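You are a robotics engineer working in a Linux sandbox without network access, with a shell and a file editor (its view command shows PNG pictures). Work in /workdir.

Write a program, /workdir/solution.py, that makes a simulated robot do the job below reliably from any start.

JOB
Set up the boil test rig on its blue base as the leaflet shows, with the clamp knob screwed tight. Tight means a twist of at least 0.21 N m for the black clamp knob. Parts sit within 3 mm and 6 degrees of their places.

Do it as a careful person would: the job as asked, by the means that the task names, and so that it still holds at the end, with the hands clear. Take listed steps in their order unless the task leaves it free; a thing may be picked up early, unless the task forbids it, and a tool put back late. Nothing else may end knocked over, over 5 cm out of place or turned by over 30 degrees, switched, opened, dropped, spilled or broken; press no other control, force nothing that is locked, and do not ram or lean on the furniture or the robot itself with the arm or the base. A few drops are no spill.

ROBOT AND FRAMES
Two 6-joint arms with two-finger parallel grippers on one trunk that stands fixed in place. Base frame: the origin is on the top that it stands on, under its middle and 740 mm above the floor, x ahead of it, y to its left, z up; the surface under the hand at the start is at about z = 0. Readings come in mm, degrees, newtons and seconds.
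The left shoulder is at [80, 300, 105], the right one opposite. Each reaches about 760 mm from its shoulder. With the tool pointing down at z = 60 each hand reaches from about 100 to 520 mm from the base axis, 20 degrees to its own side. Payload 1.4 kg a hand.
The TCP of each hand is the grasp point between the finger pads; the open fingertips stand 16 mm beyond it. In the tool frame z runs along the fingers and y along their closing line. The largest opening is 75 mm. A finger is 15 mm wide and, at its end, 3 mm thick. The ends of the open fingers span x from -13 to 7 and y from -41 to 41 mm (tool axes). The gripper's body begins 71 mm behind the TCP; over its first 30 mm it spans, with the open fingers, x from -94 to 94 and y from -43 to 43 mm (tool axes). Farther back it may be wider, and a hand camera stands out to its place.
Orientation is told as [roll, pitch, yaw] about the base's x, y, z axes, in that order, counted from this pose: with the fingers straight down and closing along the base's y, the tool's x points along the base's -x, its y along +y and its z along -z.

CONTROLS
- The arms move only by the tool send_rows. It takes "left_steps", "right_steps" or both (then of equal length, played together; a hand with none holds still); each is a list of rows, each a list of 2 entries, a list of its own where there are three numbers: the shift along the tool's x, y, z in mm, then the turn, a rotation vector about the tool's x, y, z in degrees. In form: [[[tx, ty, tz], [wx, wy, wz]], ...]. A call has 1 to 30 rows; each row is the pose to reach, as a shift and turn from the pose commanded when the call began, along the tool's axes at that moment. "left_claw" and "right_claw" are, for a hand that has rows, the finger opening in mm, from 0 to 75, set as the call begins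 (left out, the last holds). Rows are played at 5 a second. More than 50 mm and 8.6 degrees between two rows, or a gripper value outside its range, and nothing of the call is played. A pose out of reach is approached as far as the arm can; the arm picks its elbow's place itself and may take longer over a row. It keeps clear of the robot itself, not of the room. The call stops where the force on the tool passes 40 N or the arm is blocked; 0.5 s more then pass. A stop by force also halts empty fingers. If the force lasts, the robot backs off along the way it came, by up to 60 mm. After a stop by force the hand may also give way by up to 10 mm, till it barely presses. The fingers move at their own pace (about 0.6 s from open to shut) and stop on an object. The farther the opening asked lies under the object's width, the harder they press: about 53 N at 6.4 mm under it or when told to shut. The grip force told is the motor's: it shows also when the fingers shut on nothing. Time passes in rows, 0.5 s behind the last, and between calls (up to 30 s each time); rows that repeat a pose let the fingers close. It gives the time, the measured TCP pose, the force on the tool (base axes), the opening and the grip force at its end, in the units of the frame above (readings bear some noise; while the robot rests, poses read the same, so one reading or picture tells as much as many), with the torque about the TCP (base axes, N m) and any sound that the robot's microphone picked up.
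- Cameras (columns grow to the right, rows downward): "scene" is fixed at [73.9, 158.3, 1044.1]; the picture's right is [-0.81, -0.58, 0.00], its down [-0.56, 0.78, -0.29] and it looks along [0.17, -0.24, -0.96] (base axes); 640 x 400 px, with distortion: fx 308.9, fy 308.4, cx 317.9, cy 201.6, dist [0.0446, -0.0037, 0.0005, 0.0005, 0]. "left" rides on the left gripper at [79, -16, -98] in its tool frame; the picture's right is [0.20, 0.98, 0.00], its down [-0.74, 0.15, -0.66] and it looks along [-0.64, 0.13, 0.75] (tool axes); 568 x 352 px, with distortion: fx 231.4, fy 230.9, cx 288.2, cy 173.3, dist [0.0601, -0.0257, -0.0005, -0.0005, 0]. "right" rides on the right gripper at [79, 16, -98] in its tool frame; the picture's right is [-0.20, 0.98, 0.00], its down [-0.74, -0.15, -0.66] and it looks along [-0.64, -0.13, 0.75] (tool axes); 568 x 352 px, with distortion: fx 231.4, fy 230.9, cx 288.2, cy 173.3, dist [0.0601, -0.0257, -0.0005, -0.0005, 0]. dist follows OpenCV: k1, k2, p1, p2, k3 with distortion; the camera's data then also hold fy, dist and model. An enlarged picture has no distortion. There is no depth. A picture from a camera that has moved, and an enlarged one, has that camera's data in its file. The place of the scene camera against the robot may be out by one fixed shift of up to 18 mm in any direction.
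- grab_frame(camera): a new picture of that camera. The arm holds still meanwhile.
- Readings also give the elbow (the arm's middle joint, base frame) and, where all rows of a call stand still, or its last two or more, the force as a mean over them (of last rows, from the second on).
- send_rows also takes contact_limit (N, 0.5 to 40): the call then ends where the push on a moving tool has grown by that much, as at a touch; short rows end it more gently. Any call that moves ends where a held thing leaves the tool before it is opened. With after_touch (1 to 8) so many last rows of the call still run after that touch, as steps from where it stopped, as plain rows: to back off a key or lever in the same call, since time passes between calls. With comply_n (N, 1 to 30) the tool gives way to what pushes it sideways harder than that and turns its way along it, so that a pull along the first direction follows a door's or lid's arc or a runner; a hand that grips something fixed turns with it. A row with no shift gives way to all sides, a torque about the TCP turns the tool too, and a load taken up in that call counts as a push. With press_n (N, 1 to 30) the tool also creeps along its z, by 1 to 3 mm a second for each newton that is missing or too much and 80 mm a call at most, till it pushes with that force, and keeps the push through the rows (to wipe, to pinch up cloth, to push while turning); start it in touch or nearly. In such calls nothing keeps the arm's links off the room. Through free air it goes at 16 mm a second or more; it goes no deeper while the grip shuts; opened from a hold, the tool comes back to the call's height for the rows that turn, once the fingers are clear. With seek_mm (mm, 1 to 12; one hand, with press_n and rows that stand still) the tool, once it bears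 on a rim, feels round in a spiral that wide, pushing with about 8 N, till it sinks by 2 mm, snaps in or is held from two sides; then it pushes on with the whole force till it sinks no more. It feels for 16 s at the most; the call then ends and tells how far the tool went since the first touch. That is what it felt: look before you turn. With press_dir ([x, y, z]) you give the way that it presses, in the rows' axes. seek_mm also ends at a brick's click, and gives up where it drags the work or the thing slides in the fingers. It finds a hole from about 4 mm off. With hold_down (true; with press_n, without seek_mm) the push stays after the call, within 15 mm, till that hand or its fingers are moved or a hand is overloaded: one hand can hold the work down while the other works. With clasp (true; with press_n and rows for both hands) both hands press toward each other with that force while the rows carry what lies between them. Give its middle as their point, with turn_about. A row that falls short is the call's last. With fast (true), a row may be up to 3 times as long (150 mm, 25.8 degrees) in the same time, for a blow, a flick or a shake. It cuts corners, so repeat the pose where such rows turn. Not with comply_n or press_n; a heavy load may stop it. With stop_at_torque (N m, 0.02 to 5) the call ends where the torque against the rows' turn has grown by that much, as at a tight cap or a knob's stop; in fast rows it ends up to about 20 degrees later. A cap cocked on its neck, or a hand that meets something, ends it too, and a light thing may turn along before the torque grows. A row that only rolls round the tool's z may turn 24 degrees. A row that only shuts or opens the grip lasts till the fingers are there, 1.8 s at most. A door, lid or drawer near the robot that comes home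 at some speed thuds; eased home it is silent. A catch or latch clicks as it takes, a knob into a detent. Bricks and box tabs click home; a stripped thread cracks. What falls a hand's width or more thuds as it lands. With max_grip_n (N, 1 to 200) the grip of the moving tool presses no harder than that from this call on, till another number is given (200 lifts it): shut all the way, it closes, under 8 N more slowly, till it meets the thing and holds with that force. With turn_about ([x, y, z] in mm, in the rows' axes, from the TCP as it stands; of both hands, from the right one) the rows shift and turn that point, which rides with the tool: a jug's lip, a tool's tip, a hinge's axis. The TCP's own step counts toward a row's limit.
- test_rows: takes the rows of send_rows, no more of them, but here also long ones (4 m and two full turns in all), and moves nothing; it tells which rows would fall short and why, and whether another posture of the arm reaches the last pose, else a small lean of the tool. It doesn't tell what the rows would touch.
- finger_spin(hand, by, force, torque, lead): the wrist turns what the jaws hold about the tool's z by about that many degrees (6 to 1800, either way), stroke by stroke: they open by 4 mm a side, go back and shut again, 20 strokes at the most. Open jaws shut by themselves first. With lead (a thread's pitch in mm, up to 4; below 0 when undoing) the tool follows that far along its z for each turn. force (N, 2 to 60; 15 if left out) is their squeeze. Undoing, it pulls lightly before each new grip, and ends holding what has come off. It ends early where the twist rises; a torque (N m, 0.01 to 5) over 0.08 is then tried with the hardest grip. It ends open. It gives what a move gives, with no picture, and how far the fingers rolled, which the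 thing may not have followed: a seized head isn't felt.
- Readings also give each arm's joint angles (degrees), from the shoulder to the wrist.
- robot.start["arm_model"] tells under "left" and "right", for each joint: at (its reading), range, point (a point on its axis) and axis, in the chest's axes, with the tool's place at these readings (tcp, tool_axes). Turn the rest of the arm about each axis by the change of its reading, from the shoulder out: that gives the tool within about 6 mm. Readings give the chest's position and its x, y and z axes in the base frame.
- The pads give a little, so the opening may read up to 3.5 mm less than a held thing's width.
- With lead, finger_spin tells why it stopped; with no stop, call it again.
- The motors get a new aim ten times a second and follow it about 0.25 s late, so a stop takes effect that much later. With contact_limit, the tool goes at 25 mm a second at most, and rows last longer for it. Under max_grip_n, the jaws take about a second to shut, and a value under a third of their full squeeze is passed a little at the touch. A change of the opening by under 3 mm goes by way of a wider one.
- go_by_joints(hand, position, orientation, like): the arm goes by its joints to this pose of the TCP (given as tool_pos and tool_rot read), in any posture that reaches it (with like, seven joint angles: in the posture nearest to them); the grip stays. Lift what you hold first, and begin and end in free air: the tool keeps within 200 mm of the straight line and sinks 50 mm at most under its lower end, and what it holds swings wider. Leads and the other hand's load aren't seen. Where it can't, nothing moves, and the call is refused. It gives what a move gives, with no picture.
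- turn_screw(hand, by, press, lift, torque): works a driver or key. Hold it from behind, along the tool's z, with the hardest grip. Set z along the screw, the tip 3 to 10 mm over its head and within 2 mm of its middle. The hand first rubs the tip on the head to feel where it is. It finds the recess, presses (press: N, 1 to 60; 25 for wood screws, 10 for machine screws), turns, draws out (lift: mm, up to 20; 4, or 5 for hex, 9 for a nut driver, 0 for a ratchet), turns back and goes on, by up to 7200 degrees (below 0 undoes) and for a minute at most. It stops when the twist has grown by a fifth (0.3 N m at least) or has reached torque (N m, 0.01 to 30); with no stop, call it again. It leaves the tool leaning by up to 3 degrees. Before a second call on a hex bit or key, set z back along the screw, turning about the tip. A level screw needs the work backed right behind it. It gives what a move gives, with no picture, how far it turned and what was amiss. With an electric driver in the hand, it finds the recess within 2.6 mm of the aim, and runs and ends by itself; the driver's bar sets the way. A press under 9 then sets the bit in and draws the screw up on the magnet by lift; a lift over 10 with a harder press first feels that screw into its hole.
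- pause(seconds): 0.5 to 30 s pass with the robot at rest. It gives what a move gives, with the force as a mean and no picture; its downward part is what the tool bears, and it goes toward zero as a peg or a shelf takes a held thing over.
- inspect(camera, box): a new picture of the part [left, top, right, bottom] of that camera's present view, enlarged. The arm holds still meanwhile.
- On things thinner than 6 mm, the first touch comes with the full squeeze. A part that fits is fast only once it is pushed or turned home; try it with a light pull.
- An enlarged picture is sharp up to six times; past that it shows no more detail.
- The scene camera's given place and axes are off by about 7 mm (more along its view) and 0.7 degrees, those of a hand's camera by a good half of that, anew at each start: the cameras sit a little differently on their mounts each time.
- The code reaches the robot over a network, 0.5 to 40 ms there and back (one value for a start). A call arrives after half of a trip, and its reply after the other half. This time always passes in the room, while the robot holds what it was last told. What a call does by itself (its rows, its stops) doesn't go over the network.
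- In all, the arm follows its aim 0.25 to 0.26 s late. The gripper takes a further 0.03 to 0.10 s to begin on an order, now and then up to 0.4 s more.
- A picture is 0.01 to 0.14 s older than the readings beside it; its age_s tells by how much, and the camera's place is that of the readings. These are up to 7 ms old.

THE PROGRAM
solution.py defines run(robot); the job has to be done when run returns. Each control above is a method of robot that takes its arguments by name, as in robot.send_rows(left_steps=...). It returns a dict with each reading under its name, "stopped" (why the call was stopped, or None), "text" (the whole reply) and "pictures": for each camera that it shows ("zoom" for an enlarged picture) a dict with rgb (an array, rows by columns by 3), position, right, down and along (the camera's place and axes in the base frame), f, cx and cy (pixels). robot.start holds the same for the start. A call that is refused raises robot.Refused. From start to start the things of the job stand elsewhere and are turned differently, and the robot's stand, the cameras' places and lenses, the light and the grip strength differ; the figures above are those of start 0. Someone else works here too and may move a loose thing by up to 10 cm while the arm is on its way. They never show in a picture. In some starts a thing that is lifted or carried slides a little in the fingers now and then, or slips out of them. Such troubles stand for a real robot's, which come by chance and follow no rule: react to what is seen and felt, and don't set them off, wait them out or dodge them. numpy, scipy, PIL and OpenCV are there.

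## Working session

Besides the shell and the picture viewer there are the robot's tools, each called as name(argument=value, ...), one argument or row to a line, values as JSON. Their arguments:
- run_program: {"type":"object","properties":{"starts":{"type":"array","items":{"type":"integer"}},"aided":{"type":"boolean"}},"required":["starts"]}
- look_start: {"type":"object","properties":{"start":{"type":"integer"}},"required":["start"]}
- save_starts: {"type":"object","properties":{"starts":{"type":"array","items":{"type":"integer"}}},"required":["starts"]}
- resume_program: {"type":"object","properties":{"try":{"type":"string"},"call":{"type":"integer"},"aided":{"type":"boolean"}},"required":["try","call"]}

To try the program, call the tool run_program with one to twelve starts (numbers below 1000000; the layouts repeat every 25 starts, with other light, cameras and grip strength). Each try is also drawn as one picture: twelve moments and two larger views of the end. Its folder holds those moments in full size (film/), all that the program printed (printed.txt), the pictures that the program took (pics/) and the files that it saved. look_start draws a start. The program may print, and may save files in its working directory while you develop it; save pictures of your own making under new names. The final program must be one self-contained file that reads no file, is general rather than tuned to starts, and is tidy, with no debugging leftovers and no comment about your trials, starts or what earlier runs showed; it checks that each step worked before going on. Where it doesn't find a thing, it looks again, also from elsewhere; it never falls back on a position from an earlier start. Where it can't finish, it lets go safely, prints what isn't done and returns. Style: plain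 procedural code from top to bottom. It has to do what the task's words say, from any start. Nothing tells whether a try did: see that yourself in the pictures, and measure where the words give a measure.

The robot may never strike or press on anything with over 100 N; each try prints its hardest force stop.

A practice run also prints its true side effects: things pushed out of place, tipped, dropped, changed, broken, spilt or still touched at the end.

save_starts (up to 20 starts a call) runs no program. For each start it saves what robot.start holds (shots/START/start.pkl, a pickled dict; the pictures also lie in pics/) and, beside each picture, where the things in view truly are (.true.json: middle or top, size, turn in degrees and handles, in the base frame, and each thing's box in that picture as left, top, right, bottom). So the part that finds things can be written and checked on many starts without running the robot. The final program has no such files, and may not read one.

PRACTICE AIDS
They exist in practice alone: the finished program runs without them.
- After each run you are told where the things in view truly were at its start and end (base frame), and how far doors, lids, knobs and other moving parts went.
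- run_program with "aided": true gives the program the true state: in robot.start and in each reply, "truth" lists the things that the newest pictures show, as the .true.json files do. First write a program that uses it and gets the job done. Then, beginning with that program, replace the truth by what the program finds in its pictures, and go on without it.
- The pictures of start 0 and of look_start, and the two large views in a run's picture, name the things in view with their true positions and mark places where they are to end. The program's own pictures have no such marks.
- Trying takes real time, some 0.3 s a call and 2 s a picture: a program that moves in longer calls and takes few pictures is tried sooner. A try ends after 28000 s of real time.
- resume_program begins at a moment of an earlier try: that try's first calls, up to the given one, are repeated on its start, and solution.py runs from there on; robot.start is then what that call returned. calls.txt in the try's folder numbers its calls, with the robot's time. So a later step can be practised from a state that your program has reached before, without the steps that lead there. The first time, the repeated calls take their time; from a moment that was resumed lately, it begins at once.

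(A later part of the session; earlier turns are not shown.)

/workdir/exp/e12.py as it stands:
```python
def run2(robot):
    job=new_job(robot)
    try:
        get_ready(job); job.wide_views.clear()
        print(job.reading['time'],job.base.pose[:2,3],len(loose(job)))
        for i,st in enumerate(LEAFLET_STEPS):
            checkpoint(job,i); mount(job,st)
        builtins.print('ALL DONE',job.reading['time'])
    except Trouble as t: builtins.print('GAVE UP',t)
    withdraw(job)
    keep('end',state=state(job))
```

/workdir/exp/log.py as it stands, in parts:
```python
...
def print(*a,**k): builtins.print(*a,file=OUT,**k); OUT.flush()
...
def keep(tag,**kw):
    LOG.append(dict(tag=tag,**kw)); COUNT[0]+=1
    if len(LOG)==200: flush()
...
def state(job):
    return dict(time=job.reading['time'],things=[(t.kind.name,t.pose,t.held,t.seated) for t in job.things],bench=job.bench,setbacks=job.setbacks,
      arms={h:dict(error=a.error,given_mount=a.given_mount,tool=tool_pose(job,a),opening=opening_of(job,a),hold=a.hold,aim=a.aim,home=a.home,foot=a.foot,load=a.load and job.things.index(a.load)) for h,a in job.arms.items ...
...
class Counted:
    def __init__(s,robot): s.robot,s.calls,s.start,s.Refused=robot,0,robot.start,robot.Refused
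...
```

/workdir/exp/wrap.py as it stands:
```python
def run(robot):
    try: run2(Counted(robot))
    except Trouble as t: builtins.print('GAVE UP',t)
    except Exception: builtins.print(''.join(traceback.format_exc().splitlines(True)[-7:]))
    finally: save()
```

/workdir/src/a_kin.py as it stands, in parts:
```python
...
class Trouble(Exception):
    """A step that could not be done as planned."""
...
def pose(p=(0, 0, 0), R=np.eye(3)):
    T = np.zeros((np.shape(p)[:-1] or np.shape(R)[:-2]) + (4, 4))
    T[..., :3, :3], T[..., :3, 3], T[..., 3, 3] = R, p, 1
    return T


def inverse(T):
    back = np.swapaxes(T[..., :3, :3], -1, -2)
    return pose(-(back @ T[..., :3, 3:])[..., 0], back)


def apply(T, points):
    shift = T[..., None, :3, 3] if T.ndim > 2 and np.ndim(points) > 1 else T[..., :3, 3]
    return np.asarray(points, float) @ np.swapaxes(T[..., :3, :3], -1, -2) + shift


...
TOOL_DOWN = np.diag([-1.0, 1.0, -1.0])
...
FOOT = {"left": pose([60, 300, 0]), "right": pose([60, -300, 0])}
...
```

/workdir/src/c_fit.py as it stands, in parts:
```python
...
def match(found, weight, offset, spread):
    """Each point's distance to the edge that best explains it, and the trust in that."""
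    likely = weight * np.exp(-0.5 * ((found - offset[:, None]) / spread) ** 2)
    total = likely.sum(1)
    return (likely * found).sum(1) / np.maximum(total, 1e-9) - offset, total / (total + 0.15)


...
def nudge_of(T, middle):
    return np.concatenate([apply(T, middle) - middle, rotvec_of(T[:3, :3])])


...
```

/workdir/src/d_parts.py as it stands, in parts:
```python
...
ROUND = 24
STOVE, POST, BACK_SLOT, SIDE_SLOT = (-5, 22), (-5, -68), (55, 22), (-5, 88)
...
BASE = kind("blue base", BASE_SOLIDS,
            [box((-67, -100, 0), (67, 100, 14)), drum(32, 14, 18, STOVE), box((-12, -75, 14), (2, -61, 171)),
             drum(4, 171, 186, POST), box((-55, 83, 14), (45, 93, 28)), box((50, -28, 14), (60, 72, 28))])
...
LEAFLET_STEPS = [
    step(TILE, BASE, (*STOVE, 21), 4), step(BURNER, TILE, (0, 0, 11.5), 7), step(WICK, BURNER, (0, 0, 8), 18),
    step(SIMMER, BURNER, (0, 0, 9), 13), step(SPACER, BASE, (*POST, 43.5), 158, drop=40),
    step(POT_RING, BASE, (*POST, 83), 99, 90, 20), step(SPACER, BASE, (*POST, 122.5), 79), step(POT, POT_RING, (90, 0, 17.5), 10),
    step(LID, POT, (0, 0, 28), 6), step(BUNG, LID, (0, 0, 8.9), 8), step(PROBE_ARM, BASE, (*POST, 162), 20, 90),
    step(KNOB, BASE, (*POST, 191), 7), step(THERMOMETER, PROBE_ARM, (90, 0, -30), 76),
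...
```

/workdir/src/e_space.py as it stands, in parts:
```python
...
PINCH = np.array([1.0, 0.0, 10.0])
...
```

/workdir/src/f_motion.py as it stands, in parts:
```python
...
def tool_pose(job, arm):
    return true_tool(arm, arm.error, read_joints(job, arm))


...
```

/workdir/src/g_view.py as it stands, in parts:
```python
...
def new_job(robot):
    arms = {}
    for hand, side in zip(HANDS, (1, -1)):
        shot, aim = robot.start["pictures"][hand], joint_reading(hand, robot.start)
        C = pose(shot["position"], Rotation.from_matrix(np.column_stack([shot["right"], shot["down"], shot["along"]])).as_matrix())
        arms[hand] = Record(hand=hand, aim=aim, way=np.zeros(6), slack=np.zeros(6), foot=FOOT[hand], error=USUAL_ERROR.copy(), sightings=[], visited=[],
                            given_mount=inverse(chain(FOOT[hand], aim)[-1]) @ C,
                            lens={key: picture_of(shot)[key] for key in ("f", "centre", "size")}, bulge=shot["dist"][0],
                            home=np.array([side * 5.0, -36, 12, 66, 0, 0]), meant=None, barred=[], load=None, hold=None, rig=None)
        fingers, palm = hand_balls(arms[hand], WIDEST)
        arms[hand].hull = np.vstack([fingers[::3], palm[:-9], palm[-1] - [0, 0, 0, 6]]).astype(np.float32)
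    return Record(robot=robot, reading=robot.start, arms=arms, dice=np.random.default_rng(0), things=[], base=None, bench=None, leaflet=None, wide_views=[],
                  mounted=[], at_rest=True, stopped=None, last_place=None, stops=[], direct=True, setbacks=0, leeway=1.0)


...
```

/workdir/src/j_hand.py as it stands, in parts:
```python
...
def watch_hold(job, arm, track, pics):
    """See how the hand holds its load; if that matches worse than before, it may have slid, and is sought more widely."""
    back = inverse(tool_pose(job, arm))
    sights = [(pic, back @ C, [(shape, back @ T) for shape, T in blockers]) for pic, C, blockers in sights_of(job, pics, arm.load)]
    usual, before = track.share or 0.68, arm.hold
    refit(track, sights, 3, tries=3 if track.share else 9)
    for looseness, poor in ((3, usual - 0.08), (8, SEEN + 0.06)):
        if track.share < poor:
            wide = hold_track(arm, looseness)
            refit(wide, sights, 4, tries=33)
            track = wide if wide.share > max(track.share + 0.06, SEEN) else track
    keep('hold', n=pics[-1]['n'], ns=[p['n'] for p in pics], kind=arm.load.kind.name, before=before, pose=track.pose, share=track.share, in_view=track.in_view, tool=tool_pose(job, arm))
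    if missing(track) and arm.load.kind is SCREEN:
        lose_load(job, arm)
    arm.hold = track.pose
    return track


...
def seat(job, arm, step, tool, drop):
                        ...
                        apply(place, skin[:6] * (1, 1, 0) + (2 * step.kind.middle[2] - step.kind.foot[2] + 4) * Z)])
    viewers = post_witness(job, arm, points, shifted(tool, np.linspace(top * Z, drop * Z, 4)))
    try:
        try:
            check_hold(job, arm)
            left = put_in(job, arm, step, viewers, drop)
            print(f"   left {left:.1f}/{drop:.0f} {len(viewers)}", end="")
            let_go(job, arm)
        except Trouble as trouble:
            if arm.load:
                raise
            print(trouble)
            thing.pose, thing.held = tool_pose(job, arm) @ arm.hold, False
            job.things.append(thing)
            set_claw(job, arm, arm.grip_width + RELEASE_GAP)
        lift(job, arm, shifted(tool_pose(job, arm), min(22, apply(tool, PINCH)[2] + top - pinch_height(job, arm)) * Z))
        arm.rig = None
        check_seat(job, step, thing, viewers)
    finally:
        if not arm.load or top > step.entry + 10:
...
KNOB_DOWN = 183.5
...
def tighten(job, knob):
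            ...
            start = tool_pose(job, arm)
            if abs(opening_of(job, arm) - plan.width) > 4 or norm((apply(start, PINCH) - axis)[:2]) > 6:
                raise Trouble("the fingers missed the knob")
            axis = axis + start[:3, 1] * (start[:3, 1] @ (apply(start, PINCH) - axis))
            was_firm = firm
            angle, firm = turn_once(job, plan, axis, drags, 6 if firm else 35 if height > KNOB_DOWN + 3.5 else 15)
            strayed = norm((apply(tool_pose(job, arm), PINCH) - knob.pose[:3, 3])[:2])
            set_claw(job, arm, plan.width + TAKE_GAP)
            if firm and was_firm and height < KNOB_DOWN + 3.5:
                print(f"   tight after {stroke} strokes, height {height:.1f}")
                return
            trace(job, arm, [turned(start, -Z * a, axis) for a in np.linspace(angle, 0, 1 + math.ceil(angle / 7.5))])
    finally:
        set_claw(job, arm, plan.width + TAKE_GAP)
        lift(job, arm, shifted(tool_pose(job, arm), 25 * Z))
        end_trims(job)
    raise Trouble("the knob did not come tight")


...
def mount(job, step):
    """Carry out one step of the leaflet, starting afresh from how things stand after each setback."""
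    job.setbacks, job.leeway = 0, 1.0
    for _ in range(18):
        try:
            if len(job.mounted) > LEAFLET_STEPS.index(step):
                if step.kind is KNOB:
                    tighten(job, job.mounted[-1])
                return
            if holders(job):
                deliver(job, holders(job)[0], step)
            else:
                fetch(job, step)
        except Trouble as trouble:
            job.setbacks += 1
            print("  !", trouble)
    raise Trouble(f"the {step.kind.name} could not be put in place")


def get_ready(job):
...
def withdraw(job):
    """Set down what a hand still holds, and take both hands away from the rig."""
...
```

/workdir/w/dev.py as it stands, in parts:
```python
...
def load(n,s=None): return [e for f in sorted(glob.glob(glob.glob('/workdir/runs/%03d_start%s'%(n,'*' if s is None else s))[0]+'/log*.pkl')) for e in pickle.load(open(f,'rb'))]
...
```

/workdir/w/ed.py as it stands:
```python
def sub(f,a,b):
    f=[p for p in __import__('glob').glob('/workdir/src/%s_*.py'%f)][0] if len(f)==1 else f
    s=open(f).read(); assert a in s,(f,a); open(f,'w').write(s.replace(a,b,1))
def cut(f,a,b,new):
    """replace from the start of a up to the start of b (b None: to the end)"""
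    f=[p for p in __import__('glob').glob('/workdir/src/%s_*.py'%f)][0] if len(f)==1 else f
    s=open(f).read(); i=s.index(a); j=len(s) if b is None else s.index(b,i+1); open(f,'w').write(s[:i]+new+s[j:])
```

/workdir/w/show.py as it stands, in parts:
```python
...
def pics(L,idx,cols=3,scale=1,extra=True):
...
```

```bash
cd /workdir && sed -n 272,302p src/j_hand.py && cat src/a_kin.py | sed -n 1,191p && cat w/lint.py mk.sh
```

```text
def put_in(job, arm, step, viewers, drop):
    """Line up what the hand holds by the pictures and lower it; where it is held up, look again and try once more."""
    planned, track = seat_of(job, step) @ inverse(arm.hold), hold_track(arm)
    height = pinch_height(job, arm) - apply(planned, PINCH)[2]
    halts = step.entry + np.array([15, 8, 5.5]) if height > step.entry + 10 else [min(height + 3, step.entry + 5.5)] * 2
    for attempt in range(4):
        for number, rise in enumerate(halts):
            now = tool_pose(job, arm) @ arm.hold
            points = np.vstack([box_around(step.kind, now, 8), box_around(step.kind, shifted(now, -min(rise + 8, 30) * Z), 14)])
            pics = watch_rig(job, viewers, points, number == 0)
            track = watch_hold(job, arm, track, pics)
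            review(job, pics, [receiver(job, step)])
            goal = seat_of(job, step) @ inverse(arm.hold)
            if max(np.divide(gap(goal, planned), (12, 8))) > 1:
                raise Trouble(f"the {step.kind.name} has slid in the fingers")
            glide(job, arm, shifted(goal, rise * Z), 6.0)
            check_hold(job, arm)
        rises = [rise for rise in step.entry + np.r_[3, 0.5, -2, -4.5, -8:-200:-9] if drop + 1.5 < rise < halts[-1]]
        left = lower(job, arm, goal, rises + [drop] + [-1.5, -2.5, -3.5] * int(drop == 0), step.entry - 3, 5.0 + attempt)
        if left < drop + 2.5 or (attempt and left < step.entry - 12):
            return left
        print(f"   held up at {left:.1f}/{drop:.0f}")
        relax(job, arm)
        halts = [min(left + 7, step.entry + 5.5)] * 2
        glide(job, arm, shifted(goal, halts[0] * Z), 6.0)
    raise Trouble(f"the {step.kind.name} stopped {left:.0f} mm short of its seat")


def check_seat(job, step, thing, viewers):
    """Look whether the thing, now free, sits where it should; only then does it count as mounted."""
import math

import cv2
import numpy as np
from scipy.sparse.csgraph import dijkstra
from scipy.spatial.transform import Rotation


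class Record:
    """A few named values."""

    def __init__(self, **values):
        self.__dict__.update(values)


class Trouble(Exception):
    """A step that could not be done as planned."""


# ---------------------------------------------------------------- poses
# A pose is a 4 x 4 matrix in millimetres, or an array of them; angles are in degrees.

X, Y, Z = np.eye(3)
HANDS = ("left", "right")


def unit(v):
    v = np.asarray(v, float)
    return v / np.maximum(np.linalg.norm(v, axis=-1, keepdims=True), 1e-12)


def norm(v):
    return float(np.linalg.norm(v))


def turn(rotvec):
    return cv2.Rodrigues(np.radians(np.asarray(rotvec, float)))[0]


def spin(axis, angles):
    """Turns about one unit axis by an array of angles."""
    x, y, z = axis
    K, a = np.array([[0, -z, y], [z, 0, -x], [-y, x, 0]]), np.radians(angles)[..., None, None]
    return np.eye(3) + np.sin(a) * K + (1 - np.cos(a)) * (K @ K)


def rotvec_of(R):
    return Rotation.from_matrix(R).as_rotvec(degrees=True)


def pose(p=(0, 0, 0), R=np.eye(3)):
    T = np.zeros((np.shape(p)[:-1] or np.shape(R)[:-2]) + (4, 4))
    T[..., :3, :3], T[..., :3, 3], T[..., 3, 3] = R, p, 1
    return T


def inverse(T):
    back = np.swapaxes(T[..., :3, :3], -1, -2)
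    return pose(-(back @ T[..., :3, 3:])[..., 0], back)


def apply(T, points):
    shift = T[..., None, :3, 3] if T.ndim > 2 and np.ndim(points) > 1 else T[..., :3, 3]
    return np.asarray(points, float) @ np.swapaxes(T[..., :3, :3], -1, -2) + shift


def shifted(T, shift):
    return pose(T[..., :3, 3] + shift, T[..., :3, :3])


def turned(T, rotvec, about):
    R = turn(rotvec)
    return pose(about - R @ about, R) @ T


def angle_between(a, b):
    return math.degrees(math.acos(np.clip(unit(a) @ unit(b), -1, 1)))


def wrap(angle, period=360.0):
    return (angle + period / 2) % period - period / 2


def heading(angle):
    return np.array([math.cos(math.radians(angle)), math.sin(math.radians(angle)), 0.0])


def bearing(v):
    return math.degrees(math.atan2(v[1], v[0]))


def between(A, B, s):
    return pose(A[:3, 3] + s * (B[:3, 3] - A[:3, 3]), turn(s * rotvec_of(B[:3, :3] @ A[:3, :3].T)) @ A[:3, :3])


def gap(A, B):
    return norm(A[:3, 3] - B[:3, 3]), norm(rotvec_of(A[:3, :3] @ B[:3, :3].T))


TOOL_DOWN = np.diag([-1.0, 1.0, -1.0])


def tool_axes(yaw, lean):
    """Fingers closing level, leaning from straight down toward the heading yaw."""
    return turn(Z * yaw) @ turn(-Y * lean) @ TOOL_DOWN


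# ---------------------------------------------------------------- arm kinematics
# Joint values here: swing, shoulder, elbow, wrist pitch, wrist yaw, roll, the same way round for both arms.

FOOT = {"left": pose([60, 300, 0]), "right": pose([60, -300, 0])}
SHOULDER = np.array([20.0, 0.0, 105.0])
UPPER_ARM = np.array([0.0, 0.0, 264.0])
FOREARM = np.array([245.0, 0.0, 60.0])
WRIST = np.array([74.0, 0.0, 0.0])
FLANGE_TO_TOOL = pose([166.3, 0.0, -44.0], np.array([[0.0, 0, 1], [0, 1, 0], [-1, 0, 0]]))
JOINT_AXES = np.array([Z, Y, Y, Y, -Z, X])
JOINT_STEPS = np.array([0 * X, SHOULDER, UPPER_ARM, FOREARM, WRIST, 0 * X])
LOWEST = np.array([-148.0, -88, -60, -88, -82, -118])
HIGHEST = np.array([148.0, 118, 85, 88, 82, 118])
LINK_MASSES = ((1.47, (0, 0, 132)), (0.98, (122, 0, 54)), (0.47, (55, 0, 30)), (0.4, (30, 0, 0)), (0.6, (85, 0, 0)))
LEAST_WRIST_REACH = 60.0


def chain(foot, q):
    """The frames of the six links and of the tool, for one set of joint values or an array of them."""
    frames = [foot]
    for step, axis, angle in zip(JOINT_STEPS, JOINT_AXES, np.moveaxis(q, -1, 0)):
        frames.append(frames[-1] @ pose(step, spin(axis, angle)))
    return frames[1:] + [frames[-1] @ FLANGE_TO_TOOL]


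def wrist_reach(q):
    """How far the wrist stands out from the swing axis; near it, a tool pose no longer tells the swing."""
    a, b, c = np.moveaxis(np.radians(np.cumsum(q[..., 1:4], -1)), -1, 0)
    return SHOULDER[0] + UPPER_ARM[2] * np.sin(a) + FOREARM[0] * np.cos(b) + FOREARM[2] * np.sin(b) + WRIST[0] * np.cos(c)


def joint_room(q):
    """About how many degrees a posture keeps from the joints' limits and from the swing axis."""
    return np.minimum(np.minimum(q - LOWEST, HIGHEST - q).min(-1), (wrist_reach(q) - LEAST_WRIST_REACH) / 3)


def joint_screws(frames):
    """For each joint a column: how one degree of it shifts and turns the hand's space at the foot."""
    links = np.stack(frames[:6], -3)
    axes = (links[..., :3, :3] @ JOINT_AXES[..., None])[..., 0]
    return np.swapaxes(np.concatenate([np.radians(np.cross(links[..., :3, 3], axes)), axes], -1), -1, -2)


def weight_torques(frames, screws):
    """The torques of the arm's own weight on its joints, in N m."""
    torques, mass, moment = np.zeros(screws.shape[:-1]), 0.0, 0.0
    for joint in range(5, 0, -1):
        kg, centre = LINK_MASSES[joint - 1]
        mass, moment = mass + kg, moment + kg * apply(frames[joint], centre)
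        rise = mass * np.degrees(screws[..., 2, joint]) + np.cross(screws[..., 3:, joint], moment)[..., 2]
        torques[..., joint] = -0.00981 * rise
    return torques


def solve_joints(foot, T):
    """The joint values for tool poses; a pose out of reach gets an elbow beyond its limit."""
    T = inverse(foot) @ T
    x, z = T[..., :3, 0], T[..., :3, 2]
    w = T[..., :3, 3] - 166.3 * z - 44.0 * x
    swing = np.arctan2(w[..., 1], w[..., 0])
    c, s = np.cos(swing), np.sin(swing)
    z_out, z_side = c * z[..., 0] + s * z[..., 1], c * z[..., 1] - s * z[..., 0]
    x_out = c * x[..., 0] + s * x[..., 1]
    y_out = c * T[..., 0, 1] + s * T[..., 1, 1]
    pitch = np.arctan2(-z[..., 2], z_out)
    yaw = -np.arcsin(np.clip(z_side, -1, 1))
    sp, cp = np.sin(pitch), np.cos(pitch)
    roll = np.arctan2(sp * y_out + cp * T[..., 2, 1], -(sp * x_out + cp * x[..., 2]))
    out = np.hypot(w[..., 0], w[..., 1]) - SHOULDER[0] - WRIST[0] * cp
    up = w[..., 2] - SHOULDER[2] + WRIST[0] * sp
    a, b, d = norm(UPPER_ARM), norm(FOREARM), np.hypot(out, up)
    shoulder = np.arctan2(out, up) - np.arccos(np.clip((a * a + d * d - b * b) / (2 * a * d), -1, 1))
    elbow = np.arccos(np.clip((d * d - a * a - b * b) / (2 * a * b), -1, 1)) - math.atan2(FOREARM[0], FOREARM[2])
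    return np.degrees(np.stack([swing, shoulder, elbow, pitch - shoulder - elbow, yaw, roll], -1))


def joint_reading(hand, reading):
    a, side = reading[hand + "_joint angles"], -1 if hand == "left" else 1
    return np.array([side * a[0], a[1], a[3] - 90, a[4], side * (a[5] - 90), side * a[6]])


def tool_reading(hand, reading):
    R = Rotation.from_euler("xyz", reading[hand + "_tool_rot"], degrees=True).as_matrix()
    return pose(reading[hand + "_tool_pos"], R @ TOOL_DOWN)
import sys,ast,builtins,symtable
src=open('/workdir/solution.py').read(); top=symtable.symtable(src,'s','exec')
defined={s.get_name() for s in top.get_symbols() if s.is_assigned() or s.is_imported() or s.is_namespace()}|set(dir(builtins)); used=set()
def walk(t):
    for s in t.get_symbols():
        if s.is_referenced() and (s.is_global() or t is top):
            used.add(s.get_name())
            if s.get_name() not in defined: print('UNDEFINED',s.get_name(),'in',t.get_name())
    for c in t.get_children(): walk(c)
walk(top)
if 'run' not in defined: print('NO run()')
if len(sys.argv)>1: print('unused:',sorted(defined-used-set(dir(builtins))))
#!/bin/bash
cat "$@" > /workdir/solution.py; python /workdir/w/lint.py
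```

```bash
cd /workdir && cp -r src w/src_bak4 && cd w && python - <<'EOF'
import re
exec(open('ed.py').read())
f='/workdir/src/j_hand.py'; s=open(f).read()
s=''.join(l for l in s.splitlines(True) if not re.match(r'\s*keep\(',l) and not re.match(r'\s*print\(f?"(   |\{job)',l))
open(f,'w').write(s)
sub('j','print("  !", trouble)','print(trouble)')
sub('j','''        except Trouble as trouble:
            job.setbacks += 1
            print(trouble)
    raise Trouble(f"the {step.kind.name} could not''','''        except (Trouble, job.robot.Refused) as trouble:
            job.setbacks += 1
            print(trouble)
    raise Trouble(f"the {step.kind.name} could not''')
sub('j','''            if firm and was_firm and height < KNOB_DOWN + 3.5:
                return''','''            if firm and was_firm and height < KNOB_DOWN + 3.5:
                job.tight = True
                return''')
sub('g','mounted=[], at_rest=True','mounted=[], tight=False, at_rest=True')
cut('a','\n\ndef tool_reading',None,'')
open('/workdir/src/z_run.py','w').write('''

def run(robot):
    job = new_job(robot)
    try:
        get_ready(job)
        for step in LEAFLET_STEPS:
            mount(job, step)
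    except (Trouble, robot.Refused) as trouble:
        print(trouble)
    withdraw(job)
    undone = [f"mount the {step.kind.name}" for step in LEAFLET_STEPS[len(job.mounted):]] + ["tighten the knob"] * (not job.tight)
    print("Not done: " + ", ".join(undone) if undone else "The rig is set up and its knob is tight.")
''')
open('/workdir/exp/log.py','a').write('''
_refit=refit
def refit(track,sights,mm,count=400,tries=1):
    before=track.pose; ok=_refit(track,sights,mm,count,tries); by=sys._getframe(1).f_code.co_name
    kind=next((k.name for k in [BASE]+[st.kind for st in LEAFLET_STEPS] if k.shape is track.shape),None)
    tag={'watch_hold':'hold','check_seat':'seated','watch_knob':'knob'}.get(by,by)
    if kind: keep(tag,n=sights[0][0]['n'],ns=[s[0]['n'] for s in sights],kind=kind,before=before,pose=track.pose,share=track.share,in_view=track.in_view,tries=tries)
    if tag=='seated': SEATED.append(track)
    if by=='trim' and tries>20: print('   wide trim %.2f'%track.share,np.round(nudge_of(inverse(before)@track.pose,np.array([*POST,80])),1))
    return ok
SEATED=[]
_trim=trim
def trim(job,arm,pics,things):
    _trim(job,arm,pics,things); keep('trim',n=pics[0]['n'],hand=arm.hand,share=arm.rig.share,in_view=arm.rig.in_view,off=nudge_of(FOOT[arm.hand]@inverse(arm.foot),apply(job.base.pose,(0,0,80))))
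_take=take
def take(job,thing,plan):
    print(f"{job.reading['time']:.0f} s {thing.kind.name} {plan.arm.hand[0]} {plan.cost:.1f} {'' if plan.direct else 'regrip'} ",end=''); keep('grip',kind=thing.kind.name,width=plan.width,state=state(job)); _take(job,thing,plan)
_put_in=put_in
def put_in(job,arm,step,viewers,drop):
    left=_put_in(job,arm,step,viewers,drop); print(f"   left {left:.1f}/{drop:.0f} {len(viewers)}",end=''); return left
_lower=lower
def lower(job,arm,T,rises,steer,push=5.0):
    left=_lower(job,arm,T,rises,steer,push); keep('lower',left=left,rises=np.round(rises,1),off=apply(tool_pose(job,arm)@arm.hold,arm.load.kind.foot)-apply(T@arm.hold,arm.load.kind.foot))
    if left>max(min(rises),0)+2.5: print(f'   held up at {left:.1f}',end='')
    return left
_misfit=misfit
def misfit(job,step,T):
    m=_misfit(job,step,T); t=max(SEATED[-2:],key=lambda t:t.share)
    print(f"   seen {t.share:.2f} {t.in_view:.2f} misfit {m:.1f}",np.round(nudge_of(inverse(job.base.pose@step.place)@T,step.kind.middle),1)[:5 if len(step.kind.same)>=ROUND else 6]); return m
_plan_strokes=plan_strokes
def plan_strokes(job,knob):
    p=_plan_strokes(job,knob); print(f"{job.reading['time']:.0f} s strokes of {p.stroke} {p.arm.hand} cost {p.cost:.1f}"); return p
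TW=[]
_twist_felt=twist_felt
def twist_felt(job,arm,axis):
    t=_twist_felt(job,arm,axis); TW.append(t); keep('twist',felt=t,off=apply(tool_pose(job,arm),PINCH)-axis); return t
_turn_once=turn_once
def turn_once(job,plan,axis,drags,leap):
    TW.clear(); a,firm=_turn_once(job,plan,axis,drags,leap)
    if firm or a<plan.stroke: print('   firm' if firm else '   cut',a,np.round(TW[-7:],2),'z %.1f'%apply(inverse(job.base.pose),axis)[2])
    return a,firm
def _said(s,*a): Exception.__init__(s,*a); builtins.print('  !',end=' ',file=OUT) if sys._getframe(1).f_code.co_name not in('find_path','take_view') else 0
Trouble.__init__=_said
''')
s=open('/workdir/w/dev.py').read()
if 'def tool_reading' not in s:
    open('/workdir/w/dev.py','a').write('''
def tool_reading(hand, reading):
    R = Rotation.from_euler("xyz", reading[hand + "_tool_rot"], degrees=True).as_matrix()
    return pose(reading[hand + "_tool_pos"], R @ TOOL_DOWN)
''')
EOF
cd .. && ./mk.sh src/*.py && python w/lint.py x && diff w/src_bak4/j_hand.py src/j_hand.py | cut -c1-150; tail -5 src/a_kin.py; ./mk.sh src/[a-j]_*.py exp/log.py exp/wrap.py exp/e12.py
```

```text
unused: ['finger_beads', 'run']
61d60
<     keep('hold', n=pics[-1]['n'], ns=[p['n'] for p in pics], kind=arm.load.kind.name, before=before, pose=track.pose, share=track.share, in_view=tra
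89d87
<             print("   wide trim", arm.hand[0], np.round(nudge_of(back @ wide.pose, np.array([*POST, 80])), 1))
95d92
<     keep('trim', n=pics[0]['n'], hand=arm.hand, share=arm.rig.share, in_view=arm.rig.in_view, off=nudge_of(FOOT[arm.hand] @ inverse(arm.foot), apply
121d117
<             keep('review', n=pics[0]['n'], kind=thing.kind.name, pose=thing.pose, share=track.share, in_view=track.in_view, off=nudge_of(inverse(job
188d183
<             keep('take', n=pic['n'], kind=kind.name, rise=rise, before=thing.pose, pose=track.pose, share=track.share, in_view=track.in_view)
200d194
<         keep('grip', kind=kind.name, width=plan.width, opening=opening_of(job, arm), off=nudge_of(inverse(thing.pose @ tool_on_part) @ tool_pose(job
222d215
<         keep('lower', rise=rise, off=apply(tool_pose(job, arm) @ arm.hold, arm.load.kind.foot) - apply(T @ arm.hold, arm.load.kind.foot), rot=rotvec
294d286
<         print(f"   held up at {left:.1f}/{drop:.0f}")
309,310d300
<     keep('seated', n=pics[0]['n'], ns=[p['n'] for p in pics], kind=thing.kind.name, pose=track.pose, share=track.share, shares=[t.share for t in tra
<     print(f"   seen {track.share:.2f} {track.in_view:.2f} misfit {misfit(job, step, track.pose):.1f}", np.round(nudge_of(inverse(job.base.pose @ ste
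340d329
<             print(f"   left {left:.1f}/{drop:.0f} {len(viewers)}", end="")
439d427
<         keep('twist', angle=angle, felt=felt, net=twists[-1], force=job.reading[arm.hand + "_wrist_force"], off=apply(tool_pose(job, arm), PINCH) - 
442d429
<             print("   firm", angle, np.round(twists[-7:], 2))
456d442
<     keep('knob', n=pics[0]['n'], kind='knob', pose=track.pose, share=track.share, height=height, base=job.base.pose)
469d454
<     print(f"{job.reading['time']:.0f} s strokes of {plan.stroke} {arm.hand} cost {plan.cost:.1f}")
493c478
<                 print(f"   tight after {stroke} strokes, height {height:.1f}")
---
>                 job.tight = True
547d531
<     print(f"{job.reading['time']:.0f} s {step.kind.name} {plan.arm.hand[0]} {plan.cost:.1f} {'' if plan.direct else 'regrip'}", end="")
568c552
<         except Trouble as trouble:
---
>         except (Trouble, job.robot.Refused) as trouble:
570c554
<             print("  !", trouble)
---
>             print(trouble)


def joint_reading(hand, reading):
    a, side = reading[hand + "_joint angles"], -1 if hand == "left" else 1
    return np.array([side * a[0], a[1], a[3] - 90, a[4], side * (a[5] - 90), side * a[6]])
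```

```bash
cd /workdir && python - <<'EOF'
exec(open('w/ed.py').read())
sub('j','usual, before = track.share or 0.68, arm.hold','usual = track.share or 0.68')
EOF
./mk.sh src/[a-j]_*.py exp/log.py exp/wrap.py exp/e12.py
```

```text
(no output)
```

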